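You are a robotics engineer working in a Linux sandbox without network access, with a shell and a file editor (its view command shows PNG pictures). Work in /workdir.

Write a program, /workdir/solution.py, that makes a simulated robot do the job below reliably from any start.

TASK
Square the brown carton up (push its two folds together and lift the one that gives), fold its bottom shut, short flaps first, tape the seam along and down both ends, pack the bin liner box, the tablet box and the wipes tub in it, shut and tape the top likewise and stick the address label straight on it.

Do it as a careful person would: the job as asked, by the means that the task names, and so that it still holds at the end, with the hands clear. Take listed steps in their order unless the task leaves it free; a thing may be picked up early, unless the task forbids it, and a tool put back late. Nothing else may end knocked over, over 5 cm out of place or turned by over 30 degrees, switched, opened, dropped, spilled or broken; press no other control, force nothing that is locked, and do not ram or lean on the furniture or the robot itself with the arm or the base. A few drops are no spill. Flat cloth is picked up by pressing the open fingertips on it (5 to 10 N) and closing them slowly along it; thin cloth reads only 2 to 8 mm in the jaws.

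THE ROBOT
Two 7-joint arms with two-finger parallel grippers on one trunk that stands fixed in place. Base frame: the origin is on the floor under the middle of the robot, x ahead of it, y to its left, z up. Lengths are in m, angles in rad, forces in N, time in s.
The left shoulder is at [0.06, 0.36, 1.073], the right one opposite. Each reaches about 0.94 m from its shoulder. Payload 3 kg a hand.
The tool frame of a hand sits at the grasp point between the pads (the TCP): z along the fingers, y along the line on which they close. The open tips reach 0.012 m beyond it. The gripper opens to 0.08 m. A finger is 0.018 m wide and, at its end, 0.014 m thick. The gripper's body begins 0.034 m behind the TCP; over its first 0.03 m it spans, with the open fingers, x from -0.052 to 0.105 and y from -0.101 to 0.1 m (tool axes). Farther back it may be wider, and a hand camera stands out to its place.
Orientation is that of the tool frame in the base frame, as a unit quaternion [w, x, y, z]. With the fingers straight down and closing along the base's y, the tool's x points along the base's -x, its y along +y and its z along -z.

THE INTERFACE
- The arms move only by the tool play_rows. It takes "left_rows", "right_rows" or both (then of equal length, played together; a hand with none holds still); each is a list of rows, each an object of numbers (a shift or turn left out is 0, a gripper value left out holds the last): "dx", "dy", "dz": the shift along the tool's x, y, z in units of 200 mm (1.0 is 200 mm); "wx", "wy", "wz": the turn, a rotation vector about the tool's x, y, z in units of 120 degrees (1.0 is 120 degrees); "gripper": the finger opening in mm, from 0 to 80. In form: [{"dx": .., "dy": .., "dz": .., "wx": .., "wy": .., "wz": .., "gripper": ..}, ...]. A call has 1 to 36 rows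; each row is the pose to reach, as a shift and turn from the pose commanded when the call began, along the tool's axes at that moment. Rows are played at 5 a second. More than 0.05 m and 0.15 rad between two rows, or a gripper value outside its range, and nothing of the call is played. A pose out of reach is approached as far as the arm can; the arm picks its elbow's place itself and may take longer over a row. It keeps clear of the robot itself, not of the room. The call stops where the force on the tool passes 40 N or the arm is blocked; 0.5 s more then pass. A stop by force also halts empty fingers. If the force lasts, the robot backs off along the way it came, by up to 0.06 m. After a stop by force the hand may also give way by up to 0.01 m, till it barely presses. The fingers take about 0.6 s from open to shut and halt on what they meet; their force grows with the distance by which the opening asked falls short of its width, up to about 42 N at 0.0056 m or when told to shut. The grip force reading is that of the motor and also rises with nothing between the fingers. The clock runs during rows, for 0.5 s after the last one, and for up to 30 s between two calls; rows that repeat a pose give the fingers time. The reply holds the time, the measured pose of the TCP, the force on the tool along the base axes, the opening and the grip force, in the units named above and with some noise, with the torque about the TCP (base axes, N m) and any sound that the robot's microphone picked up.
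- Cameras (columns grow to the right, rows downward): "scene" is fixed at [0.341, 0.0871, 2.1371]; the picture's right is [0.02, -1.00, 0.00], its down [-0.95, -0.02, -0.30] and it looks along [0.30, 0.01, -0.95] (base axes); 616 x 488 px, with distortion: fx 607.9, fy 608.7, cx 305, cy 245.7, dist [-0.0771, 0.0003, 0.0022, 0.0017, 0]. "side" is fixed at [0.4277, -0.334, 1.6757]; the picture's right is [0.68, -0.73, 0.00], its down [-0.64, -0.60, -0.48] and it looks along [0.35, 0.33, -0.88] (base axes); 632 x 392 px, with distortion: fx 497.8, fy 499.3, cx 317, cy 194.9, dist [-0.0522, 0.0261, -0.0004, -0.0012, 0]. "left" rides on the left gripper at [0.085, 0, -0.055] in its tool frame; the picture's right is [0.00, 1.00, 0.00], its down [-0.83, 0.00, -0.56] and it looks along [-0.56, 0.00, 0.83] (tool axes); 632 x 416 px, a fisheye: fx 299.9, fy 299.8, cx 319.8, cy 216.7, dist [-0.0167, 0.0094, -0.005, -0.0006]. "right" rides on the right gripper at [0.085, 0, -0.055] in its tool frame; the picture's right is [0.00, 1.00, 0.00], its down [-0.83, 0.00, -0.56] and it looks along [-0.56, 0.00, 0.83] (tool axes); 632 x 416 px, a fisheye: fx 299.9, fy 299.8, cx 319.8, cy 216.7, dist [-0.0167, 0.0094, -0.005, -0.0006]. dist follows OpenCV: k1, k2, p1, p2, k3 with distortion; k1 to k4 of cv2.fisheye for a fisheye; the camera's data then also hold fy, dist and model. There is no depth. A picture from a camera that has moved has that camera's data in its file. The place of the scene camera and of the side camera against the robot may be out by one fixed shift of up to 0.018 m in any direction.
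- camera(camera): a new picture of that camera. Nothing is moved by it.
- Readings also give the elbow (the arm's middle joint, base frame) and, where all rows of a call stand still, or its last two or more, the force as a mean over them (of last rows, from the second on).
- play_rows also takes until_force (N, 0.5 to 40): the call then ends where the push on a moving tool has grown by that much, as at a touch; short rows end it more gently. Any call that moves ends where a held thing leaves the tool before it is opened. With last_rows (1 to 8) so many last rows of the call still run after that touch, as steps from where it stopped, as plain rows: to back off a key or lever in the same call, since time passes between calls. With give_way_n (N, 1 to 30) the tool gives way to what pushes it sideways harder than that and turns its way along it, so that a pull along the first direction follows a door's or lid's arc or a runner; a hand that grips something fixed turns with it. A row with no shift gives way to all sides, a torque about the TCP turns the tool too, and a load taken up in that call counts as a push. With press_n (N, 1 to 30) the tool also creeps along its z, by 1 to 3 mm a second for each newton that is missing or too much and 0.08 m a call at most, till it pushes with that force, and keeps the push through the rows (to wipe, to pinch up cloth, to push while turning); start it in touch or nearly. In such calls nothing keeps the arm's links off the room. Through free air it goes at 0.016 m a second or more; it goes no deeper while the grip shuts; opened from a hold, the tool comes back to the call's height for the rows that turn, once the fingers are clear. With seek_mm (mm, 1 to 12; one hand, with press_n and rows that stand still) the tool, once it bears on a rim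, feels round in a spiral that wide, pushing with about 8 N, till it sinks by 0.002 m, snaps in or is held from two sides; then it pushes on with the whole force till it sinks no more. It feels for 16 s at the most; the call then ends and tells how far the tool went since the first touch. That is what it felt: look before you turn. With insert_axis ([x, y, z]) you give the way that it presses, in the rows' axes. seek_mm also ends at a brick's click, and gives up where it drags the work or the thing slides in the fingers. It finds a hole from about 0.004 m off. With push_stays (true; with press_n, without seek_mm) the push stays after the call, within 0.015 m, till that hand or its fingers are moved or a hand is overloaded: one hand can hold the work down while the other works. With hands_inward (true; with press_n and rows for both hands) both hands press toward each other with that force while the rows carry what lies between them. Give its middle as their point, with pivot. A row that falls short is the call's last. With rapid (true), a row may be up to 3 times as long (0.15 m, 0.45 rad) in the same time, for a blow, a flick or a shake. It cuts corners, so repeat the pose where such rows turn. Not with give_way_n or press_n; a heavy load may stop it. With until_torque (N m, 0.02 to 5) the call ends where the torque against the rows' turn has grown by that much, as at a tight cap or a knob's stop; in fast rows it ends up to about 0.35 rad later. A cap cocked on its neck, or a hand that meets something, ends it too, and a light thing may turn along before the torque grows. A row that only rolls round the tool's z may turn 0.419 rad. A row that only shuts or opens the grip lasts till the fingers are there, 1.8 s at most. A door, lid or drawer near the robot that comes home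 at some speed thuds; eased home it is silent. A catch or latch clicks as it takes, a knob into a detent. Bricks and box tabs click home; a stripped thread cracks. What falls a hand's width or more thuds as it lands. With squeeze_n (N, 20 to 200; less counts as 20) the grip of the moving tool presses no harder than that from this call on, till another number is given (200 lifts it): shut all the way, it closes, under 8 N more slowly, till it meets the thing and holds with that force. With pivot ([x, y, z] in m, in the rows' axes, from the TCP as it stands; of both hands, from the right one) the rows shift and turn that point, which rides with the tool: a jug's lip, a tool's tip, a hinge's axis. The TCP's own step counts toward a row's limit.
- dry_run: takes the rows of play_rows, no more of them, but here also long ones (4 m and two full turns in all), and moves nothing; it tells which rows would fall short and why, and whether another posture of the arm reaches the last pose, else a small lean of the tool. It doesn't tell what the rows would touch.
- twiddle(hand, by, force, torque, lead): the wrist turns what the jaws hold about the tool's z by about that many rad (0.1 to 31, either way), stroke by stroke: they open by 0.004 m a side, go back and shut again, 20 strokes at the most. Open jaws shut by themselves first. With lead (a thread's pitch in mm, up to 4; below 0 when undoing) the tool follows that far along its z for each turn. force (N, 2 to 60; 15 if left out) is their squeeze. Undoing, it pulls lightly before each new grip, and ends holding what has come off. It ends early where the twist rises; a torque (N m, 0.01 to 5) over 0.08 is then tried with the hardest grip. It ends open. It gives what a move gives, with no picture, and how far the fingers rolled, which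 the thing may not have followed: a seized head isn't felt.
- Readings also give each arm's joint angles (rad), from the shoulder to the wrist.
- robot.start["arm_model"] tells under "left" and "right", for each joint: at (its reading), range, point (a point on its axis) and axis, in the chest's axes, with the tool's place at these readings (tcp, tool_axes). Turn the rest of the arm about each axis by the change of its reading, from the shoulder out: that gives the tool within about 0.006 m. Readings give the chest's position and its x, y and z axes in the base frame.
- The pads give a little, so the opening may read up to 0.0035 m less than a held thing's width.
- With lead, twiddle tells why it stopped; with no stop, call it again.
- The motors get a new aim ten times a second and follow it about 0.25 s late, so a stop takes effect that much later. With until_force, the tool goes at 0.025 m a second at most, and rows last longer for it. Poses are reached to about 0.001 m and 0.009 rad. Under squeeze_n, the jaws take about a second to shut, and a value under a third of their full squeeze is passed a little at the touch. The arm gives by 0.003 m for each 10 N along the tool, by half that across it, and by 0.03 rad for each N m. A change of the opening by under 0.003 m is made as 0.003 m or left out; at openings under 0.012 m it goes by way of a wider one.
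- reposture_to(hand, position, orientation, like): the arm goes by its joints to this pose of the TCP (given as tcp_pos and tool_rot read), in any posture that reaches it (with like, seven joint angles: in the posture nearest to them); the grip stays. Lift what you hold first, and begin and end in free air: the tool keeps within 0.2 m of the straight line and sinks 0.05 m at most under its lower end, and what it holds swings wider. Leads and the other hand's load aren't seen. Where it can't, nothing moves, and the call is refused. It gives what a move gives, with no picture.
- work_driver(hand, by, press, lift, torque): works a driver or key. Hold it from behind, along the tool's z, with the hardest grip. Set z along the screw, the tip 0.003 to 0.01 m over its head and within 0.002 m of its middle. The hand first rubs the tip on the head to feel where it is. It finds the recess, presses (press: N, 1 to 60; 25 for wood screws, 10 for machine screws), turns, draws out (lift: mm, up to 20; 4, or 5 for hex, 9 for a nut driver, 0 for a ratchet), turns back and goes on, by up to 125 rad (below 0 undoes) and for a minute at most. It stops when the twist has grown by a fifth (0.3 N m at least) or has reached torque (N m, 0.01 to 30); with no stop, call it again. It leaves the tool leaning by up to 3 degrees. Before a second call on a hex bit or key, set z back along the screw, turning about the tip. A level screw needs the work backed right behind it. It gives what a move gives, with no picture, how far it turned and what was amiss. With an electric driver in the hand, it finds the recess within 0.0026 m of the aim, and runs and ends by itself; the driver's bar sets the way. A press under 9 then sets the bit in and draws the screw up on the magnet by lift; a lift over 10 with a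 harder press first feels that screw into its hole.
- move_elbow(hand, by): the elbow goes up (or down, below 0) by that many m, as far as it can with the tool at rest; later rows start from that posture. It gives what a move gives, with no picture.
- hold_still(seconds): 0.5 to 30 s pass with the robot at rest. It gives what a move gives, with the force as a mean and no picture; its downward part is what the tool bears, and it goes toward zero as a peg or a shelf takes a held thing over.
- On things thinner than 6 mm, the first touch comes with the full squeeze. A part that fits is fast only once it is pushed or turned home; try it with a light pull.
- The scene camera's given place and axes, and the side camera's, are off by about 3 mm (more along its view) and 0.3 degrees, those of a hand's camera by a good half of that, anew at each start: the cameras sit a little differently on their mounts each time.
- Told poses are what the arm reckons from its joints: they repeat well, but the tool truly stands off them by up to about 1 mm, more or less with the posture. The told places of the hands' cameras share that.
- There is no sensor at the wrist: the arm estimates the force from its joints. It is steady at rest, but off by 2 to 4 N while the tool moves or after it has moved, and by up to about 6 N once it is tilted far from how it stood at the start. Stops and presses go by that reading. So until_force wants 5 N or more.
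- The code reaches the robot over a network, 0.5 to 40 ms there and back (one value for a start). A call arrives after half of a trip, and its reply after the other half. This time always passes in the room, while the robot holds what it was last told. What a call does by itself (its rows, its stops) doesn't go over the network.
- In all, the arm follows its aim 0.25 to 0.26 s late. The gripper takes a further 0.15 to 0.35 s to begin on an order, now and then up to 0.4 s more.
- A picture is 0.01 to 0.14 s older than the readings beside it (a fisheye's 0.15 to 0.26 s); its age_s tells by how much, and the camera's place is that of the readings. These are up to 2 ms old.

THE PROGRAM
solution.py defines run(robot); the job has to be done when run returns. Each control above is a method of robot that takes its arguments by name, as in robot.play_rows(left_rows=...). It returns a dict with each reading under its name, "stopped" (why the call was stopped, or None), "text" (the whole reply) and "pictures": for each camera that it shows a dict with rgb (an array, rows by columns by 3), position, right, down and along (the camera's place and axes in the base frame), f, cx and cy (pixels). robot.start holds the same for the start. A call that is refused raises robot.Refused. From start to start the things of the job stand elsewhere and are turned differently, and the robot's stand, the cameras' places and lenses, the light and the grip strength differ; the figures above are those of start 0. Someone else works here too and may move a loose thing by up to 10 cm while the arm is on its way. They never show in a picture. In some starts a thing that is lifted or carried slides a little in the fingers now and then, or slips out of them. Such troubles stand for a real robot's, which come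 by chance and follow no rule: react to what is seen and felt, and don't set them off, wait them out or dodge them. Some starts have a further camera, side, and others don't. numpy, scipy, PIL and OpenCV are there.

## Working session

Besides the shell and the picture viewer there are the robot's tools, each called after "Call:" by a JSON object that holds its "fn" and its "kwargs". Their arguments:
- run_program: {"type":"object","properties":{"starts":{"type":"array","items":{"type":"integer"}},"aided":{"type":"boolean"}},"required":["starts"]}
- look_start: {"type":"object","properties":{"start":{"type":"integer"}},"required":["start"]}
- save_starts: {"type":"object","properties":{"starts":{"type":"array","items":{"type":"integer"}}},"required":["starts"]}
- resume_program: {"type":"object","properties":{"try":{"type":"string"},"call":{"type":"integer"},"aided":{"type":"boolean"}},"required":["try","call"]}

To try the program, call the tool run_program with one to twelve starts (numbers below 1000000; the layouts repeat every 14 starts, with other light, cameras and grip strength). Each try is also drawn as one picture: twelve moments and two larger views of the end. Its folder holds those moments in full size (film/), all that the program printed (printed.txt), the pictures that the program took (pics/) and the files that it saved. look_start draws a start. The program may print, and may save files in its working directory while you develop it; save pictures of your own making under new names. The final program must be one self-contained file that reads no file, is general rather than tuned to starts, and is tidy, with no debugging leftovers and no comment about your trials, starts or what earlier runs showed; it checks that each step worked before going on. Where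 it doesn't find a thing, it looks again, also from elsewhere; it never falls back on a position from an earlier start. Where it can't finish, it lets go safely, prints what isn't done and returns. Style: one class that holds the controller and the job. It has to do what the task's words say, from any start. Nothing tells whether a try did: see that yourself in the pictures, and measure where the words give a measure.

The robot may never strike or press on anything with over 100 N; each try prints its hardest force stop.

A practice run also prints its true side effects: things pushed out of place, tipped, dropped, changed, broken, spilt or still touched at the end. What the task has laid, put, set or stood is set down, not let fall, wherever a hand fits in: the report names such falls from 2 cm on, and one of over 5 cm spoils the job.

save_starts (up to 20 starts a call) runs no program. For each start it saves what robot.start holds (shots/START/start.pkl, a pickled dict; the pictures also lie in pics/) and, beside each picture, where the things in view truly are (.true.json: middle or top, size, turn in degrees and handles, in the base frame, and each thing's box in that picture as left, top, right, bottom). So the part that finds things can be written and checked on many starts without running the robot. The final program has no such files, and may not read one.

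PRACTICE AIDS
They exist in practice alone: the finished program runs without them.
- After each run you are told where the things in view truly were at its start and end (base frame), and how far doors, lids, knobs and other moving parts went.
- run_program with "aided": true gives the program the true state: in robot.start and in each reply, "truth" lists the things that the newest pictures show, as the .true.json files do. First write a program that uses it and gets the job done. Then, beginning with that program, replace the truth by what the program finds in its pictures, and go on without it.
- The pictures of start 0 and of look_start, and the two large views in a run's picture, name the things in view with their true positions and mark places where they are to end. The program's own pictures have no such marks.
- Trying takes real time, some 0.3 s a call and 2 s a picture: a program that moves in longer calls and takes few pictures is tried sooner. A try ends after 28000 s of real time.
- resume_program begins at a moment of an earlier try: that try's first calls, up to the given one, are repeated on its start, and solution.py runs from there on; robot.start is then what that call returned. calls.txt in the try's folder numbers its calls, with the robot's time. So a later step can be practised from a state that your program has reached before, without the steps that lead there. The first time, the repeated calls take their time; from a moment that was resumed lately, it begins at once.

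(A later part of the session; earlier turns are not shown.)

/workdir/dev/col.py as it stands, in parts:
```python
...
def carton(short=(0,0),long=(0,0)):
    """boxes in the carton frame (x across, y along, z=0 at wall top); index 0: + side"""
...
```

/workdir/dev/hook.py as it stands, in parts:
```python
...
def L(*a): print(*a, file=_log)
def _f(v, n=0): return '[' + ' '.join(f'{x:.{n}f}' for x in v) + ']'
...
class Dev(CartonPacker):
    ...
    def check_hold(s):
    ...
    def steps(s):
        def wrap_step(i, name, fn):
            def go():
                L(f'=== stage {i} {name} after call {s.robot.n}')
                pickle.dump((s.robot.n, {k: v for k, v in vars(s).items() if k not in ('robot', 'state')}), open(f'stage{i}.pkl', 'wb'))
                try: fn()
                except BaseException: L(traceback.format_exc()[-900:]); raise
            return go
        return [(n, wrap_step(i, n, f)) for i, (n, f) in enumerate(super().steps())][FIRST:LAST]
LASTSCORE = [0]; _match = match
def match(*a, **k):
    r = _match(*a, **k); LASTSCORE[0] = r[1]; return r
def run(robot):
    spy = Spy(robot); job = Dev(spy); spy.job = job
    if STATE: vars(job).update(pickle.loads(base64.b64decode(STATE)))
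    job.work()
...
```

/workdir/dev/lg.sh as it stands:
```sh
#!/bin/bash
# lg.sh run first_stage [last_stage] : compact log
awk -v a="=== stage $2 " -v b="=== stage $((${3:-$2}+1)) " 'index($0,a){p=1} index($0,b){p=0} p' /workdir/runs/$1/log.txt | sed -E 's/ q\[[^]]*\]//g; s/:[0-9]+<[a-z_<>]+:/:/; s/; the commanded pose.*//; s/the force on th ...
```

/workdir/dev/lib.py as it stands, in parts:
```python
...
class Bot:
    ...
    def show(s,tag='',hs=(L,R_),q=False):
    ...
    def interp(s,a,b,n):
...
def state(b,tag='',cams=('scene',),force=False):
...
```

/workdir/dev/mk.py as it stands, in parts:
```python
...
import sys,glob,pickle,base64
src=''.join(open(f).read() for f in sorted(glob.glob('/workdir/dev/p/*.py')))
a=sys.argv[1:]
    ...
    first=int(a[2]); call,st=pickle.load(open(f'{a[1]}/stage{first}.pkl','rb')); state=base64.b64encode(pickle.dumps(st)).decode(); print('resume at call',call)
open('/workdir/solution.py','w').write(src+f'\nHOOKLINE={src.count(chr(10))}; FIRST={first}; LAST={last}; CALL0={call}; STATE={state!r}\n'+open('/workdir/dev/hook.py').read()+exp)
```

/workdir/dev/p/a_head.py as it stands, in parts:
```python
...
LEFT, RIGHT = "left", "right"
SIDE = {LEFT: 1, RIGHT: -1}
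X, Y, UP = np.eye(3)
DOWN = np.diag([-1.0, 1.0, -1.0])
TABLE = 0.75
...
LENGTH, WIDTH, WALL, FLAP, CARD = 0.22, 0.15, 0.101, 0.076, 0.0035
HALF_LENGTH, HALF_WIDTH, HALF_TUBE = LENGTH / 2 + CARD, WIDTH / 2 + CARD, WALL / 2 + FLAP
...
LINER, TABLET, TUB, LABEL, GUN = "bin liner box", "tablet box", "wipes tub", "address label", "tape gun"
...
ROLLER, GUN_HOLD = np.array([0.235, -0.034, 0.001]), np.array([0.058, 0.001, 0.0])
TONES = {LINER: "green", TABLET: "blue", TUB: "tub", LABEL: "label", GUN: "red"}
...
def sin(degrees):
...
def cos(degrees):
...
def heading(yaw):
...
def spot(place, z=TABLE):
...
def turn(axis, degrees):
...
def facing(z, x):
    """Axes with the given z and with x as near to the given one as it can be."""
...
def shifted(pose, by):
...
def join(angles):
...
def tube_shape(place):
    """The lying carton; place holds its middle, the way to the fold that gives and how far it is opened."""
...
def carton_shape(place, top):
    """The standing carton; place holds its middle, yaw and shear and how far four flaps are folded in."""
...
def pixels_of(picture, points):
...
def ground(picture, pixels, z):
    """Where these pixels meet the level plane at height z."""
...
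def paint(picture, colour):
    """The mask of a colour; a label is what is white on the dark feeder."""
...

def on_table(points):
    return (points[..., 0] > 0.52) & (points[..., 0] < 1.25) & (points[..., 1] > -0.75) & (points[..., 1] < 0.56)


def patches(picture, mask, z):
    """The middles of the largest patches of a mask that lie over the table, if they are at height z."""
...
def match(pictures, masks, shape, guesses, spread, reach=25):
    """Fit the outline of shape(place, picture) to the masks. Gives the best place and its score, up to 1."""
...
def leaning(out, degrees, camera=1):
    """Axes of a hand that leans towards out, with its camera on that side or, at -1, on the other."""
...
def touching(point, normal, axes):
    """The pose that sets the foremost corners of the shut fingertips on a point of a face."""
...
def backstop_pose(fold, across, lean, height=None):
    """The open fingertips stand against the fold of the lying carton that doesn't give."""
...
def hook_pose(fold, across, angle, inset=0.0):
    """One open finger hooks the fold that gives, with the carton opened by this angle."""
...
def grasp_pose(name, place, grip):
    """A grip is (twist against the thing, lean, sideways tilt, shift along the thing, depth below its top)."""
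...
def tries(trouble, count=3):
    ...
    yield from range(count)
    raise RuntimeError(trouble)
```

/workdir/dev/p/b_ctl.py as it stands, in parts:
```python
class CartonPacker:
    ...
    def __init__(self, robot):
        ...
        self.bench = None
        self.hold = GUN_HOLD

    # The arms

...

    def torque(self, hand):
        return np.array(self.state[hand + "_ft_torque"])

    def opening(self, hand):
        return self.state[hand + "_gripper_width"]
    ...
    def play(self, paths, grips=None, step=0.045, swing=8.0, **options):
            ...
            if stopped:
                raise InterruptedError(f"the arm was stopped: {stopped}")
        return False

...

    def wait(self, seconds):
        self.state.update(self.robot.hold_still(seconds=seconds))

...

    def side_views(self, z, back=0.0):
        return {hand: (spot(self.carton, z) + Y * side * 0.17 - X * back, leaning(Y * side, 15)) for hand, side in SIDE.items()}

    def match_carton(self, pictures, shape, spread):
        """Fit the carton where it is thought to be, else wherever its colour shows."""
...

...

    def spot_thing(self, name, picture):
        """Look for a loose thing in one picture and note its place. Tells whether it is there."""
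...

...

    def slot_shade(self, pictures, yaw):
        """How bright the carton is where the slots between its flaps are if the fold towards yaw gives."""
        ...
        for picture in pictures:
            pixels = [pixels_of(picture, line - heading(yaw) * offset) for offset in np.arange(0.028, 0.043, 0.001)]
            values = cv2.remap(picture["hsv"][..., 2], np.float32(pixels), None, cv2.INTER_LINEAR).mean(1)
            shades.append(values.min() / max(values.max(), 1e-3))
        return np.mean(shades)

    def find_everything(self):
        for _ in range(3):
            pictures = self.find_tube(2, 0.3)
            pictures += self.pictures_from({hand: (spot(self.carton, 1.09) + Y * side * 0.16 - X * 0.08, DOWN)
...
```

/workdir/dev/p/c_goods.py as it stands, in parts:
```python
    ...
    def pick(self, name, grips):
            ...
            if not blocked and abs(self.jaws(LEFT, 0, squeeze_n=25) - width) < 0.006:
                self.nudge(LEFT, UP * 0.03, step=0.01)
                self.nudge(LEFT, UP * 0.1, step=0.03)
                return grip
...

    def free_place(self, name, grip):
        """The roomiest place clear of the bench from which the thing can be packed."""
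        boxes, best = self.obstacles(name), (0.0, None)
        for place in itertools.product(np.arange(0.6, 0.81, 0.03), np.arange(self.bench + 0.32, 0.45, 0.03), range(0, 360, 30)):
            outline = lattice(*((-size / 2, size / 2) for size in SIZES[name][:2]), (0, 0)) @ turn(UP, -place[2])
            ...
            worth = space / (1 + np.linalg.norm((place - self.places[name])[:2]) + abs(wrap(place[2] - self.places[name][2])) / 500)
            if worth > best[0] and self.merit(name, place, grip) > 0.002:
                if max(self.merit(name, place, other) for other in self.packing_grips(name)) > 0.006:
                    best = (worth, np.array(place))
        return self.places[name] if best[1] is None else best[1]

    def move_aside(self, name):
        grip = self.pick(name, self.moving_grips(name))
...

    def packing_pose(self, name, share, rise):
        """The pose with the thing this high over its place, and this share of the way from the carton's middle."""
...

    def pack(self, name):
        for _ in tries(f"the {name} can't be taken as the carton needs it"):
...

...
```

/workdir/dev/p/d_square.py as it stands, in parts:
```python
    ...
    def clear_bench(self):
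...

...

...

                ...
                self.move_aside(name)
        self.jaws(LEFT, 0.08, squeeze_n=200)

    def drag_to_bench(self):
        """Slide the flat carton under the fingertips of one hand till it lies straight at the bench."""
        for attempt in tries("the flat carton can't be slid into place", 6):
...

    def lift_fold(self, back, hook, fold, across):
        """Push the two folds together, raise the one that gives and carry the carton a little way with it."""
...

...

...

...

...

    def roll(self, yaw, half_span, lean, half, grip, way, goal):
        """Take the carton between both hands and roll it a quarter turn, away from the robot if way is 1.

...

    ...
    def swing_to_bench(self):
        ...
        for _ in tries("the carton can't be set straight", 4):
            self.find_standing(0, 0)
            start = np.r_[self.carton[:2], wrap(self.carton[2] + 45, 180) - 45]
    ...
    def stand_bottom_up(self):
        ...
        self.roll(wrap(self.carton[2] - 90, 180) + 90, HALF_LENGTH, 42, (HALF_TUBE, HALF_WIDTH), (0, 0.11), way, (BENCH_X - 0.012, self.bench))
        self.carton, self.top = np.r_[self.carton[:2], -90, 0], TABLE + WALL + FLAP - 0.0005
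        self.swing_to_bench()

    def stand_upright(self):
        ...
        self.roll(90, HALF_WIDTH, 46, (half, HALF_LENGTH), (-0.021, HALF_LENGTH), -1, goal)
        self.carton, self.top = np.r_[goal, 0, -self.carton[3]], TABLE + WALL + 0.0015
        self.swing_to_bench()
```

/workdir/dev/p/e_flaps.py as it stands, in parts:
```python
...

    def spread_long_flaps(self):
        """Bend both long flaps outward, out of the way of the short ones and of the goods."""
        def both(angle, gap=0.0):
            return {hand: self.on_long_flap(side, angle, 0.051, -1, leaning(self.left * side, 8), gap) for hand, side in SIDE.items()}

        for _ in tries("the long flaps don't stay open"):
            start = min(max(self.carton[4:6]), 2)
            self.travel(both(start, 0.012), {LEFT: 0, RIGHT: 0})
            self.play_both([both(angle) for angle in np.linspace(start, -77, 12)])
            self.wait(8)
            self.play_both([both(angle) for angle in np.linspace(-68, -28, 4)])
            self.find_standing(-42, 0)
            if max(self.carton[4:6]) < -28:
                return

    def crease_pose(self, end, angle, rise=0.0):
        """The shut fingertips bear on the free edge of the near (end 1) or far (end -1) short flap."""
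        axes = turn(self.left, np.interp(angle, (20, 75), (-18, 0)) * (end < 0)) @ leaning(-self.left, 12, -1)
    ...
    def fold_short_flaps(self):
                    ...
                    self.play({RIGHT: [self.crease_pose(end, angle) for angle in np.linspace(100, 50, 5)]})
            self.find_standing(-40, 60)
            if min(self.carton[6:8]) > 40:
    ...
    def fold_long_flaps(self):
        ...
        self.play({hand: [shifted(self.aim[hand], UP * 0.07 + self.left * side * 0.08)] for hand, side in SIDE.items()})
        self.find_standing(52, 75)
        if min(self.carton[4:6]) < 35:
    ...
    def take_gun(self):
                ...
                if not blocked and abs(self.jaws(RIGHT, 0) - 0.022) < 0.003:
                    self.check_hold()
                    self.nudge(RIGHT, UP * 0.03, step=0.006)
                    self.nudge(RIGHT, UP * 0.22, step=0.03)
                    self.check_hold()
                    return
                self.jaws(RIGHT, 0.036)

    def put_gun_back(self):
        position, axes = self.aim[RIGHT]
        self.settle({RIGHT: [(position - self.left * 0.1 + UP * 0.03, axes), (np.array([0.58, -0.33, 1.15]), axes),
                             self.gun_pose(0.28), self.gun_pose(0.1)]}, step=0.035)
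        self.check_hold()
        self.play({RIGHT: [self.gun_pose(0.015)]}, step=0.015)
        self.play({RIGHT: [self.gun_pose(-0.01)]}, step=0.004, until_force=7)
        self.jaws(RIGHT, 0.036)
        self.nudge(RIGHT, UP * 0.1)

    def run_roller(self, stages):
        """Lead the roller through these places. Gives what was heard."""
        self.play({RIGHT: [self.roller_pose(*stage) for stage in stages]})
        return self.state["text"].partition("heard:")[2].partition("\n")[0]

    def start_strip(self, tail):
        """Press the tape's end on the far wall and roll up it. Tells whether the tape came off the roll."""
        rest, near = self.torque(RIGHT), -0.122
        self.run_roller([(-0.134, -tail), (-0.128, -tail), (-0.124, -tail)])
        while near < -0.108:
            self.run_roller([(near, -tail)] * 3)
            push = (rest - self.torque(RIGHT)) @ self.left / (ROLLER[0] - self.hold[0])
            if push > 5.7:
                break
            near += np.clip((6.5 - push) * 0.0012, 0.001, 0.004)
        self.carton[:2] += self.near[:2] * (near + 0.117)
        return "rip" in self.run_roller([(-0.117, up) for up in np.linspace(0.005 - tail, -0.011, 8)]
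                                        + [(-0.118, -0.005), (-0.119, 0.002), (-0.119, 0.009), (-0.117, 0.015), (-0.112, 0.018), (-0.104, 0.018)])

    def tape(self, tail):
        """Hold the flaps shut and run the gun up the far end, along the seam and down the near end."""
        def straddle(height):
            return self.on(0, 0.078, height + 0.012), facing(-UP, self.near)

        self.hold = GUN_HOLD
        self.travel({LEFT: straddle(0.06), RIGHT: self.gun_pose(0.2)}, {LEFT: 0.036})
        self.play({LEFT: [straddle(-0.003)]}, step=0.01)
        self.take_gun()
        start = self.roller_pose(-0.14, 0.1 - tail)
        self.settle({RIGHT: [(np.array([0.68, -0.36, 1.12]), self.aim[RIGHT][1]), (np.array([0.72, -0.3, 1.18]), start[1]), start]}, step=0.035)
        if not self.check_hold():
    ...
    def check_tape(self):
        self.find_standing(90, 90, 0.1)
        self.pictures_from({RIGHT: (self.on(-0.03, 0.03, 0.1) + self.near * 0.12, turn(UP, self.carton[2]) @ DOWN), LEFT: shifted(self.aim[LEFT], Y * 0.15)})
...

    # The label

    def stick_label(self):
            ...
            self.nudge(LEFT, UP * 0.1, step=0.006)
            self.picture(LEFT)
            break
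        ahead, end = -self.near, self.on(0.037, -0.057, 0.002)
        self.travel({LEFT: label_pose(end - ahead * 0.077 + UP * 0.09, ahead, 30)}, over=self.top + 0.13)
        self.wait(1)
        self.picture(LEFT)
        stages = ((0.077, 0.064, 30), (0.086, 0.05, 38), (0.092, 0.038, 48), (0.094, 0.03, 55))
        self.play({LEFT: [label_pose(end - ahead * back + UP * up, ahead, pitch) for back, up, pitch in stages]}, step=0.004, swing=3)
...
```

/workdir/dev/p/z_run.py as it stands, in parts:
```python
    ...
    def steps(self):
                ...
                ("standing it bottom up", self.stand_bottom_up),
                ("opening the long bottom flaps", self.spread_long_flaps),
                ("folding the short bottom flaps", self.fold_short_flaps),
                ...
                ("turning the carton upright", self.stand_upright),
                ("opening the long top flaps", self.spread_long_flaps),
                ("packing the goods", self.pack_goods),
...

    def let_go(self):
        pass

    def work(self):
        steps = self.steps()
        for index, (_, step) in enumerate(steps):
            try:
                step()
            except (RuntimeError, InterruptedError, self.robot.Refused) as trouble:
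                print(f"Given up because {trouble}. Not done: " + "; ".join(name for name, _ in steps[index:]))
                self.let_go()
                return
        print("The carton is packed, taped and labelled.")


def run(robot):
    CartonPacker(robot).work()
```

```bash
cd /workdir/dev
python3 - <<'E'
def edit(f,pairs):
    p='/workdir/dev/p/'+f; s=open(p).read()
    for a,b in pairs:
        if isinstance(a,tuple):
            i=s.index(a[0]); j=s.index(a[1],i) if a[1] else len(s); s=s[:i]+b+s[j:]
        else:
            assert a in s,a; s=s.replace(a,b)
    open(p,'w').write(s)
edit('a_head.py',[
('''def on_table(points):''','''def sample(picture, points):
    """Hue, saturation and value where these points show."""
    pixels = np.float32(pixels_of(picture, np.array(points)))
    return cv2.remap(picture["hsv"], pixels[None], None, cv2.INTER_LINEAR)[0].T


def on_table(points):'''),
])
edit('b_ctl.py',[
('''        self.hold = GUN_HOLD
''','''        self.hold = GUN_HOLD
        self.put_down = None
'''),
('''    def torque(self, hand):
        return np.array(self.state[hand + "_ft_torque"])

''',''),
(('    def match_carton(','    def spot_thing('),'''    def match_carton(self, pictures, shape, guesses, spread):
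        """Fit the carton where it is thought to be, else wherever its colour shows."""
        masks = [paint(picture, "brown") for picture in pictures]
        best = match(pictures, masks, shape, guesses, np.array(spread, float))
        middles = [point for p, m in zip(pictures, masks) for point in patches(p, m, (TABLE + self.top) / 2)[:1]]
        if best[1] > 0.8 or not middles:
            return best
        others = [np.r_[np.mean(middles, 0)[:2], guesses[0][2] + yaw, guesses[0][3:]] for yaw in (0, 25, -25, 55, -55, 90)]
        return max(best, match(pictures, masks, shape, others, np.array(spread, float)), key=lambda result: result[1])

    def find_carton(self, shape, guesses, spread):
        for rise, ahead in ((0.16, 0), (0.18, 0.04), (0.23, -0.05)):
            pictures = self.pictures_from(self.side_views(max(self.top, 0.84) + rise, ahead))
            place, score = self.match_carton(pictures, shape, guesses, spread)
            if score > 0.72:
                self.carton = place
                return pictures
        raise RuntimeError("the carton isn't found as it should be")

    def find_tube(self, *angles):
        """Find the lying carton, opened by about one of these angles."""
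        guesses = [np.r_[self.carton[:3], angle] for angle in angles]
        pictures = self.find_carton(lambda place, _: tube_shape(place), guesses, (0.05, 0.05, 20, 0.3 if angles == (2,) else 15))
        self.top = TABLE + 2 * CARD + WIDTH * sin(self.carton[3])
        return pictures

    def find_standing(self, long_flaps, short_flaps):
        """Find the standing carton, with each flap folded in by about one of these angles."""
        guesses = [np.r_[self.carton[:4], angles] for angles in itertools.product(long_flaps, long_flaps, short_flaps, short_flaps)]
        doubts = [0.1 if flaps == (90,) else 8 for flaps in (long_flaps, long_flaps, short_flaps, short_flaps)]
        return self.find_carton(lambda place, _: carton_shape(place, self.top), guesses, (0.05, 0.05, 20, 3, *doubts))

'''),
('''    def side_views(self, z, back=0.0):
        return {hand: (spot(self.carton, z) + Y * side * 0.17 - X * back,''','''    def side_views(self, z, ahead=0.0):
        return {hand: (spot(self.carton, z) + Y * side * 0.17 + X * ahead,'''),
('''            pixels = [pixels_of(picture, line - heading(yaw) * offset) for offset in np.arange(0.028, 0.043, 0.001)]
            values = cv2.remap(picture["hsv"][..., 2], np.float32(pixels), None, cv2.INTER_LINEAR).mean(1)
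            shades.append(values.min() / max(values.max(), 1e-3))
''','''            values = [sample(picture, line - heading(yaw) * offset)[2].mean() for offset in np.arange(0.028, 0.043, 0.001)]
            shades.append(min(values) / max(*values, 1e-3))
'''),
('self.find_tube(2, 0.3)','self.find_tube(2)'),
])
edit('c_goods.py',[
('''                self.nudge(LEFT, UP * 0.03, step=0.01)
''','''                self.put_down = lambda: self.set_down(name, self.places[name], grip)
                self.nudge(LEFT, UP * 0.03, step=0.01)
'''),
('''        boxes, best = self.obstacles(name), (0.0, None)
''','''        boxes, best = self.obstacles(name), (0.0, self.places[name])
        enough = min(0.002, 0.8 * self.merit(name, self.places[name], grip))
'''),
('self.merit(name, place, grip) > 0.002:','self.merit(name, place, grip) > enough:'),
('return self.places[name] if best[1] is None else best[1]','return best[1]'),
(('    def move_aside(','    def packing_pose('),'''    def set_down(self, name, place, grip):
        pose = grasp_pose(name, place, grip)
        self.travel({LEFT: shifted(pose, UP * 0.04)})
        self.play({LEFT: [shifted(pose, -UP * 0.003)]}, step=0.003, until_force=6)
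        self.release(LEFT, grip_width(name, grip) + 0.024)
        self.nudge(LEFT, UP * 0.08, step=0.02)
        self.places[name] = place

    def move_aside(self, name):
        grip = self.pick(name, self.moving_grips(name))
        if grip is None:
            raise RuntimeError(f"there is no room to take the {name}")
        self.set_down(name, self.free_place(name, grip), grip)

'''),
(('    def pack(self','' ),'''    def is_packed(self, name):
        """Look into the carton for a thing, lying below the rim."""
        picture, = self.pictures_from({LEFT: self.packing_pose(TABLET, 0, 0.23)})
        rows, columns = np.nonzero(paint(picture, "yellow" if name == TUB else TONES[name]) & picture["free"])
        seen = (ground(picture, np.column_stack([columns, rows]), self.top) - spot(self.carton)) @ turn(UP, self.carton[2])
        return np.sum((np.abs(seen[:, 0]) < LENGTH / 2) & (np.abs(seen[:, 1]) < WIDTH / 2)) > 80

    def pack(self, name):
        for _ in tries(f"the {name} can't be taken as the carton needs it"):
            grip = self.pick(name, self.packing_grips(name))
            if grip is not None:
                break
            self.move_aside(name)
        above, final = self.packing_pose(name, 0, 0.2), self.packing_pose(name, 1, 0)
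        self.travel({LEFT: shifted(above, self.left * 0.25)})
        self.settle({LEFT: [above]})
        way = [(0, 0.06), *((share, 0.06 - 0.052 * share) for share in np.linspace(0, 1, 9)[1:])]
        if not self.play({LEFT: [self.packing_pose(name, *stage) for stage in way]}, step=0.01, until_force=10):
            self.play({LEFT: [final]}, step=0.003, until_force=6)
        if self.aim[LEFT][0][2] > final[0][2] + 0.025:
            raise RuntimeError(f"the {name} doesn't go into the carton")
        self.release(LEFT, grip_width(name, grip) + 0.012)
        way = [(1, 0.025), *((share, 0.09 - 0.065 * share) for share in np.linspace(1, 0, 7)[1:]), (0, 0.21)]
        self.play({LEFT: [self.packing_pose(name, *stage) for stage in way]}, step=0.03)

    def pack_goods(self):
        self.travel({RIGHT: (np.array([0.6, -0.42, 1.05]), DOWN)})
        for name in (LINER, TABLET, TUB):
            for _ in tries(f"the {name} isn't in the carton"):
                if name not in self.places or self.is_packed(name):
                    break
                self.nudge(LEFT, self.left * 0.25)
                self.pack(name)
            self.places.pop(name, None)
        self.nudge(LEFT, self.left * 0.25)
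        self.find_standing((-42,), (0,))
'''),
])
edit('b_ctl.py',[
('''    def wait(self, seconds):''','''    def release(self, hand, opening):
        self.put_down = None
        self.jaws(hand, opening, squeeze_n=200)

    def wait(self, seconds):'''),
])
edit('d_square.py',[
('''        self.jaws(LEFT, 0.08, squeeze_n=200)

    def drag''','''
    def drag'''),
('self.find_tube(2, 0.3)','self.find_tube(2)'),
(('    def lift_fold(','    def roll('),'''    def lift_fold(self, back, hook, fold, across, start):
        """Push the two folds together, raise the one that gives and carry the carton a little way with it."""
        def both(stop_at, hook_at, angle):
            return {back: backstop_pose(fold + across * stop_at, across, np.interp(angle, (24, 72), (2, 46))),
                    hook: hook_pose(fold + across * hook_at, across, angle)}

        self.travel({hand: shifted(pose, UP * 0.02) for hand, pose in both(-0.008, 0.008, start).items()}, {back: 0.04, hook: 0.08})
        self.play_both([both(-0.008, 0.008, start)], step=0.01)
        rest, closed, wanted = self.force(hook) - self.force(back), 0.0, np.interp(start, (6, 18, 30), (28, 6, 1))
        for _ in tries("the folds can't be pushed together", 8):
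            self.play_both([both(closed, -closed, start)] * 2)
            push = (self.force(hook) - self.force(back) - rest) @ across / 2
            if push > wanted:
                break
            closed += np.clip((wanted + 3 - push) * 0.0005, 0.001, 0.008)

        def stroke(angle, shift):
            inward = closed + 0.0005 * (min(np.interp(angle, (6, 18, 30), (push, 9, 2)), push) - push)
            return both(shift + inward, shift - inward, angle)

        carry = (spot((0, self.bench)) - spot((0, fold[1]))) @ across - 0.105
        self.play_both([stroke(angle, carry * np.interp(angle, (34, 64), (0, 1))) for angle in np.r_[3, 4.5, 6:74:2] if angle > start])
        self.play_both([stroke(angle, carry) for angle in range(70, 22, -4)] + [both(carry - 0.006, carry + 0.002, 20)])
        return fold + across * carry

    def push_over(self, back, hook, fold, across, start):
        """Bend the walls well past square and hold them there, so that they spring back to square."""
        def both(angle):
            reach = min(((height - CARD) * cos(angle) - CARD) / sin(angle) + behind for height, behind in ((0.0085, 0.0095), (0.0238, 0)))
            return {back: backstop_pose(fold + across * (0.001 + reach), across, 58, 0.0238),
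                    hook: hook_pose(fold, across, angle, np.interp(angle, (20, 60, 86, 100, 120), (0, 0.001, 0.009, 0.008, 0.001)))}

        self.settle({back: [backstop_pose(fold - across * 0.015, across, 2), backstop_pose(fold - across * 0.012, across, 58, 0.0238)]},
                    step=0.01, swing=7)
        self.play_both([both(start)], step=0.008)
        self.play_both([both(angle) for angle in np.arange(start, 87, 3)])
        self.play({back: [shifted(self.aim[back], UP * up - across * out) for up, out in ((0.005, 0.02), (0.16, 0.04))]}, step=0.035)
        self.play({hook: [both(angle)[hook] for angle in np.linspace(90, 134, 12)]})
        self.wait(25)
        self.play({hook: [hook_pose(fold, across, angle) for angle in np.linspace(130, 100, 10)]
                   + [hook_pose(fold + across * 0.01 * i, across, 100, -0.003 * i) for i in range(1, 8)]})

    def square(self):
        for _ in tries("the carton doesn't stay square", 4):
            self.find_tube(90, 2, 20, 45, 70)
            if abs(self.carton[3] - 90) < 8:
                return
            if self.carton[3] < 6:
                self.drag_to_bench()
            across, angle = heading(self.carton[2]), self.carton[3]
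            back, hook = (LEFT, RIGHT) if across[1] < 0 else (RIGHT, LEFT)
            fold = spot(self.carton) - across * (LENGTH + WIDTH * cos(angle)) / 2
            if angle < 30:
                fold, angle = self.lift_fold(back, hook, fold, across, angle), 20
            else:
                self.travel({back: backstop_pose(fold - across * 0.015, across, 2),
                             hook: hook_pose(fold + across * 0.012, across, angle)}, {back: 0.04, hook: 0.08})
            self.push_over(back, hook, fold, across, min(angle, 84))
            self.carton[:2], self.top = (fold + across * LENGTH / 2)[:2], TABLE + WIDTH + 2 * CARD

'''),
('self.find_standing(0, 0)','self.find_standing((0,), (0,))'),
('''        self.carton, self.top = np.r_[self.carton[:2], -90, 0], TABLE + WALL + FLAP - 0.0005
        self.swing_to_bench()
''','''        self.carton, self.top = np.r_[self.carton[:2], -90, 0], TABLE + WALL + FLAP - 0.0005
'''),
('''TABLE + WALL + 0.0015
        self.swing_to_bench()
''','''TABLE + WALL + 0.0015
'''),
])
edit('e_flaps.py',[
(('    def spread_long_flaps(','    def crease_pose('),'''    def spread_long_flaps(self):
        """Bend both long flaps outward, out of the way of the short ones and of the goods, and take out any shear."""
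        def both(angle, slide, gap=0.0):
            return {hand: shifted(self.on_long_flap(side, angle, 0.051, -1, leaning(self.left * side, 8), gap), self.near * side * slide)
                    for hand, side in SIDE.items()}

        for _ in tries("the long flaps don't stay open", 4):
            self.find_standing((0, -42), (0,))
            if max(self.carton[4:6]) < -28:
                return
            start, slide = min(max(self.carton[4:6]), 2), -0.09 * sin(self.carton[3]) * (self.top > TABLE + WIDTH)
            self.travel(both(start, 0, 0.012), {LEFT: 0, RIGHT: 0})
            self.play_both([both(angle, 0) for angle in np.linspace(start, -77, 12)] + [both(-77, slide * t) for t in (0.3, 0.6, 1)])
            self.wait(8)
            self.play_both([both(angle, slide) for angle in np.linspace(-68, -28, 4)])

'''),
('self.find_standing(-40, 60)','self.find_standing((-42,), (62, 0))'),
('self.find_standing(52, 75)','self.find_standing((52, -30), (90,))'),
(('    def put_gun_back(','    # The label'),'''    def put_gun_back(self):
        position, axes = self.aim[RIGHT]
        clear = spot(position - self.left * 0.1, max(position[2] + 0.03, 1.06))
        self.settle({RIGHT: [(clear, axes), (np.array([0.58, -0.33, 1.15]), axes), self.gun_pose(0.28), self.gun_pose(0.1)]}, step=0.035)
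        self.check_hold()
        if not self.play({RIGHT: [self.gun_pose(0.012)]}, step=0.01, until_force=12):
            self.play({RIGHT: [self.gun_pose(-0.01)]}, step=0.004, until_force=7)
        self.release(RIGHT, 0.036)
        self.nudge(RIGHT, UP * 0.1)

    def run_roller(self, stages):
        """Lead the roller through these places. Tells whether tape was heard to come off the roll."""
        self.play({RIGHT: [self.roller_pose(*stage) for stage in stages]})
        return "rip" in self.state["text"].partition("heard:")[2].partition("\\n")[0]

    def lay_strip(self, tail):
        """Hold the flaps shut and run the gun up the far end, along the seam and down the near end."""
        def straddle(height):
            return self.on(0, 0.078, height + 0.012), facing(-UP, self.near)

        self.hold = GUN_HOLD
        self.travel({LEFT: straddle(0.06), RIGHT: self.gun_pose(0.2)}, {LEFT: 0.036})
        self.play({LEFT: [straddle(-0.003)]}, step=0.01)
        self.take_gun()
        start = self.roller_pose(-0.14, 0.1 - tail)
        self.settle({RIGHT: [(np.array([0.68, -0.36, 1.12]), self.aim[RIGHT][1]), (np.array([0.72, -0.3, 1.18]), start[1]), start]}, step=0.035)
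        if not self.check_hold():
            raise RuntimeError("the tape gun has slipped")
        self.settle({RIGHT: [self.roller_pose(-0.14, up - tail) for up in (0.08, 0)]}, step=0.02)
        self.run_roller([(near, -tail) for near in (-0.134, -0.128, -0.124, -0.12, -0.117, -0.116, -0.116, -0.116)])
        corner = [(-0.1175, -0.005), (-0.119, 0.002), (-0.119, 0.009), (-0.117, 0.015), (-0.112, 0.018), (-0.104, 0.018)]
        if not self.run_roller([(-0.116, up) for up in np.linspace(0.005 - tail, -0.011, 8)] + corner
                               + [(-0.102, 0.014), (-0.102, 0.012)] + [(near, 0.012) for near in np.linspace(-0.098, -0.065, 8)]):
            raise RuntimeError("the tape doesn't take")
        anchor = touching(self.on(0.052, 0.02, CARD / 2), UP, leaning(self.left, 45))
        self.nudge(LEFT, UP * 0.03)
        self.settle({LEFT: [shifted(anchor, (self.left + UP) * 0.06), shifted(anchor, UP * 0.01)]}, {LEFT: 0})
        self.play({LEFT: [shifted(anchor, -UP * 0.006)]}, step=0.005)
        self.run_roller([(near, 0.012) for near in np.linspace(-0.06, 0.09, 20)])
        self.run_roller([(0.09 + 0.01 * t, 0.012 - 0.003 * t, 55 * t) for t in np.linspace(0, 1, 14)[1:]])
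        corner = [(0.106, 0.01, 55), (0.112, 0.011, 55), (0.118, 0.01, 58), (0.122, 0.006, 64), (0.123, 0.001, 71), (0.122, -0.004, 78)]
        self.run_roller(corner + [(0.121, up, 84) for up in np.linspace(-0.009, -tail, 10)])
        self.run_roller([(0.12, -tail, lean) for lean in (77, 70, 63, 56, 50, 46, 46, 42, 42, 42)])
        self.run_roller([(near, -tail, 42) for near in np.linspace(0.125, 0.165, 6)])
        self.nudge(LEFT, self.left * 0.03 + UP * 0.06)
        self.put_gun_back()

    def taped(self, picture, line):
        """Whether tape lies along these points: there the colour is fuller than on the card beside them."""
        outer, *inner, other = (sample(picture, line + self.left * offset)[1] for offset in (-0.05, -0.011, 0.011, 0.05))
        return np.mean(np.minimum(*inner) > (outer + other) / 2 + 0.1) > 0.85

    def seam_is_taped(self):
        self.find_standing((90,), (90,))
        self.nudge(LEFT, self.left * 0.15)
        results = []
        for end, aside, near, twist in ((1, -0.03, 0.15, 0), (-1, -0.05, -0.12, 160)):
            picture, = self.pictures_from({RIGHT: (self.on(aside, near, 0.1), turn(UP, self.carton[2] + twist) @ DOWN)})
            results += [self.taped(picture, [self.on(0, end * HALF_LENGTH, up) for up in np.linspace(-0.035, -0.008, 10)]),
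                        self.taped(picture, [self.on(0, end * along, CARD) for along in np.linspace(0, 0.105, 20)])]
        self.travel({RIGHT: self.side_views(1.08)[RIGHT]})
        return all(results)

    def tape(self, tail):
        for _ in tries("the tape doesn't lie along the seam and down both ends"):
            self.lay_strip(tail)
            if self.seam_is_taped():
                return

'''),
('''                    self.check_hold()
                    self.nudge(RIGHT, UP * 0.03, step=0.006)
                    self.nudge(RIGHT, UP * 0.22, step=0.03)
                    self.check_hold()
''','''                    self.put_down = self.put_gun_back
                    self.nudge(RIGHT, UP * 0.03, step=0.006)
                    self.nudge(RIGHT, UP * 0.22, step=0.03)
'''),
('self.find_standing(90, 90, 0.1)','self.find_standing((90,), (90,))'),
('''            self.picture(LEFT)
            break
''','''            if self.opening(LEFT) > 0.0001:
                break
'''),
('''        self.wait(1)
        self.picture(LEFT)
''','''        self.wait(1)
        self.picture(RIGHT)
'''),
])
edit('z_run.py',[
('''                ("opening the long bottom flaps"''','''                ("setting it straight", self.swing_to_bench),
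                ("opening the long bottom flaps"'''),
('''                ("opening the long top flaps"''','''                ("setting it straight again", self.swing_to_bench),
                ("opening the long top flaps"'''),
(('    def let_go(','\n\ndef run('),'''    def let_go(self):
        """Put down what is still held, open the hands and draw them back."""
        self.aim = {hand: self.pose(hand) for hand in SIDE}
        holder = RIGHT if self.put_down == self.put_gun_back else LEFT
        moves = [self.put_down] if self.put_down and self.opening(holder) > 0.01 else []
        for hand in SIDE:
            moves.append(lambda hand=hand: self.release(hand, self.opening(hand) + 0.016))
        moves.append(lambda: self.play({hand: [shifted(pose, -pose[1][:, 2] * 0.05)] for hand, pose in self.aim.items()}, step=0.01))
        moves.append(lambda: self.play({hand: [(spot(position, max(position[2], 1.08)), axes)] for hand, (position, axes) in self.aim.items()}))
        for move in moves:
            self.attempt(move)

    def attempt(self, action):
        """Gives what went wrong, or None."""
        try:
            action()
        except (RuntimeError, self.robot.Refused) as trouble:
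            return trouble
        return None

    def work(self):
        steps = self.steps()
        for index, (_, step) in enumerate(steps):
            for _ in range(3):
                trouble = self.attempt(step)
                if trouble is None:
                    break
                self.let_go()
            else:
                print(f"Given up because {trouble}. Not done: " + "; ".join(name for name, _ in steps[index:]))
                return
        print("The carton is packed, taped and labelled.")
'''),
])
edit('b_ctl.py',[('raise InterruptedError(','raise RuntimeError(')])
p='/workdir/dev/hook.py'; s=open(p).read()
s=s.replace("                except BaseException: L(traceback.format_exc()[-900:]); raise","                except RuntimeError as e: L('!!! TROUBLE', e); print('trouble in', name, ':', str(e)[:110]); raise\n                except BaseException: L(traceback.format_exc()[-900:]); raise")
s=s.replace("                pickle.dump((s.robot.n, {k: v for k, v in vars(s).items() if k not in ('robot', 'state')}), open(f'stage{i}.pkl', 'wb'))","                if i not in _saved: _saved.add(i); pickle.dump((s.robot.n, {k: v for k, v in vars(s).items() if k not in ('robot', 'state')}), open(f'stage{i}.pkl', 'wb'))")
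s=s.replace("LASTSCORE = [0];","_saved = set(); LASTSCORE = [0];")
s=s.replace("    def slot_shade(s","    def taped(s, p, line):\n        r = super().taped(p, line); L('   TAPED', r, _f([np.median(sample(p, line + s.left * o)[1]) for o in (-.05, -.011, .011, .05)], 2)); return r\n    def is_packed(s, n):\n        r = super().is_packed(n); L('   PACKED', n, r); return r\n    def slot_shade(s")
open(p,'w').write(s)
E
cat > a.py <<'E'
from ds import *
for run,ns in (('047_start28',None),('047_start30',None)):
    log=open(f'/workdir/runs/{run}/log.txt').read()
    for k,n in enumerate(re.findall(r'^(\d+) pic right check_tape',log,re.M)):
        pc,T=ld(f'{run}/c{int(n):03d}'); j=CartonPacker.__new__(CartonPacker); j.carton=pc['d']['carton']; j.top=pc['d']['top']; end=(1,-1)[k%2]
        for line in ([j.on(0, end * HALF_LENGTH, up) for up in np.linspace(-0.035, -0.008, 10)],[j.on(0, end * along, CARD) for along in np.linspace(0, 0.105, 20)]):
            S=[sample(pc, line + j.left * o)[1] for o in (-.05, -.011, .011, .05)]
            print(run,n,end,j.taped(pc,line),np.median(S,1).round(2),(np.minimum(S[1],S[2])-(S[0]+S[3])/2).min().round(2))
E
python3 a.py
```

```text
047_start28 143 1 False [0.46 0.46 0.45 0.44] -0.01
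047_start28 143 1 True [0.43 0.71 0.71 0.43] 0.27
047_start28 146 -1 True [0.49 0.71 0.66 0.49] 0.15
047_start28 146 -1 True [0.42 0.6  0.67 0.4 ] 0.17
047_start28 294 1 False [0.45 0.45 0.44 0.43] -0.02
047_start28 294 1 True [0.43 0.71 0.72 0.43] 0.25
047_start28 297 -1 True [0.49 0.7  0.66 0.5 ] 0.15
047_start28 297 -1 True [0.41 0.59 0.63 0.4 ] 0.16
047_start30 144 1 False [0.47 0.47 0.45 0.44] -0.02
047_start30 144 1 True [0.43 0.72 0.71 0.43] 0.26
047_start30 147 -1 True [0.51 0.72 0.64 0.51] 0.12
047_start30 147 -1 True [0.43 0.62 0.67 0.41] 0.18
```

```bash
cd /workdir; ls; wc -l dev/p/*.py
```

```text
dev
pics
runs
shots
solution.py
start0
  396 dev/p/a_head.py
  202 dev/p/b_ctl.py
  133 dev/p/c_goods.py
  160 dev/p/d_square.py
  234 dev/p/e_flaps.py
   58 dev/p/z_run.py
 1183 total
```

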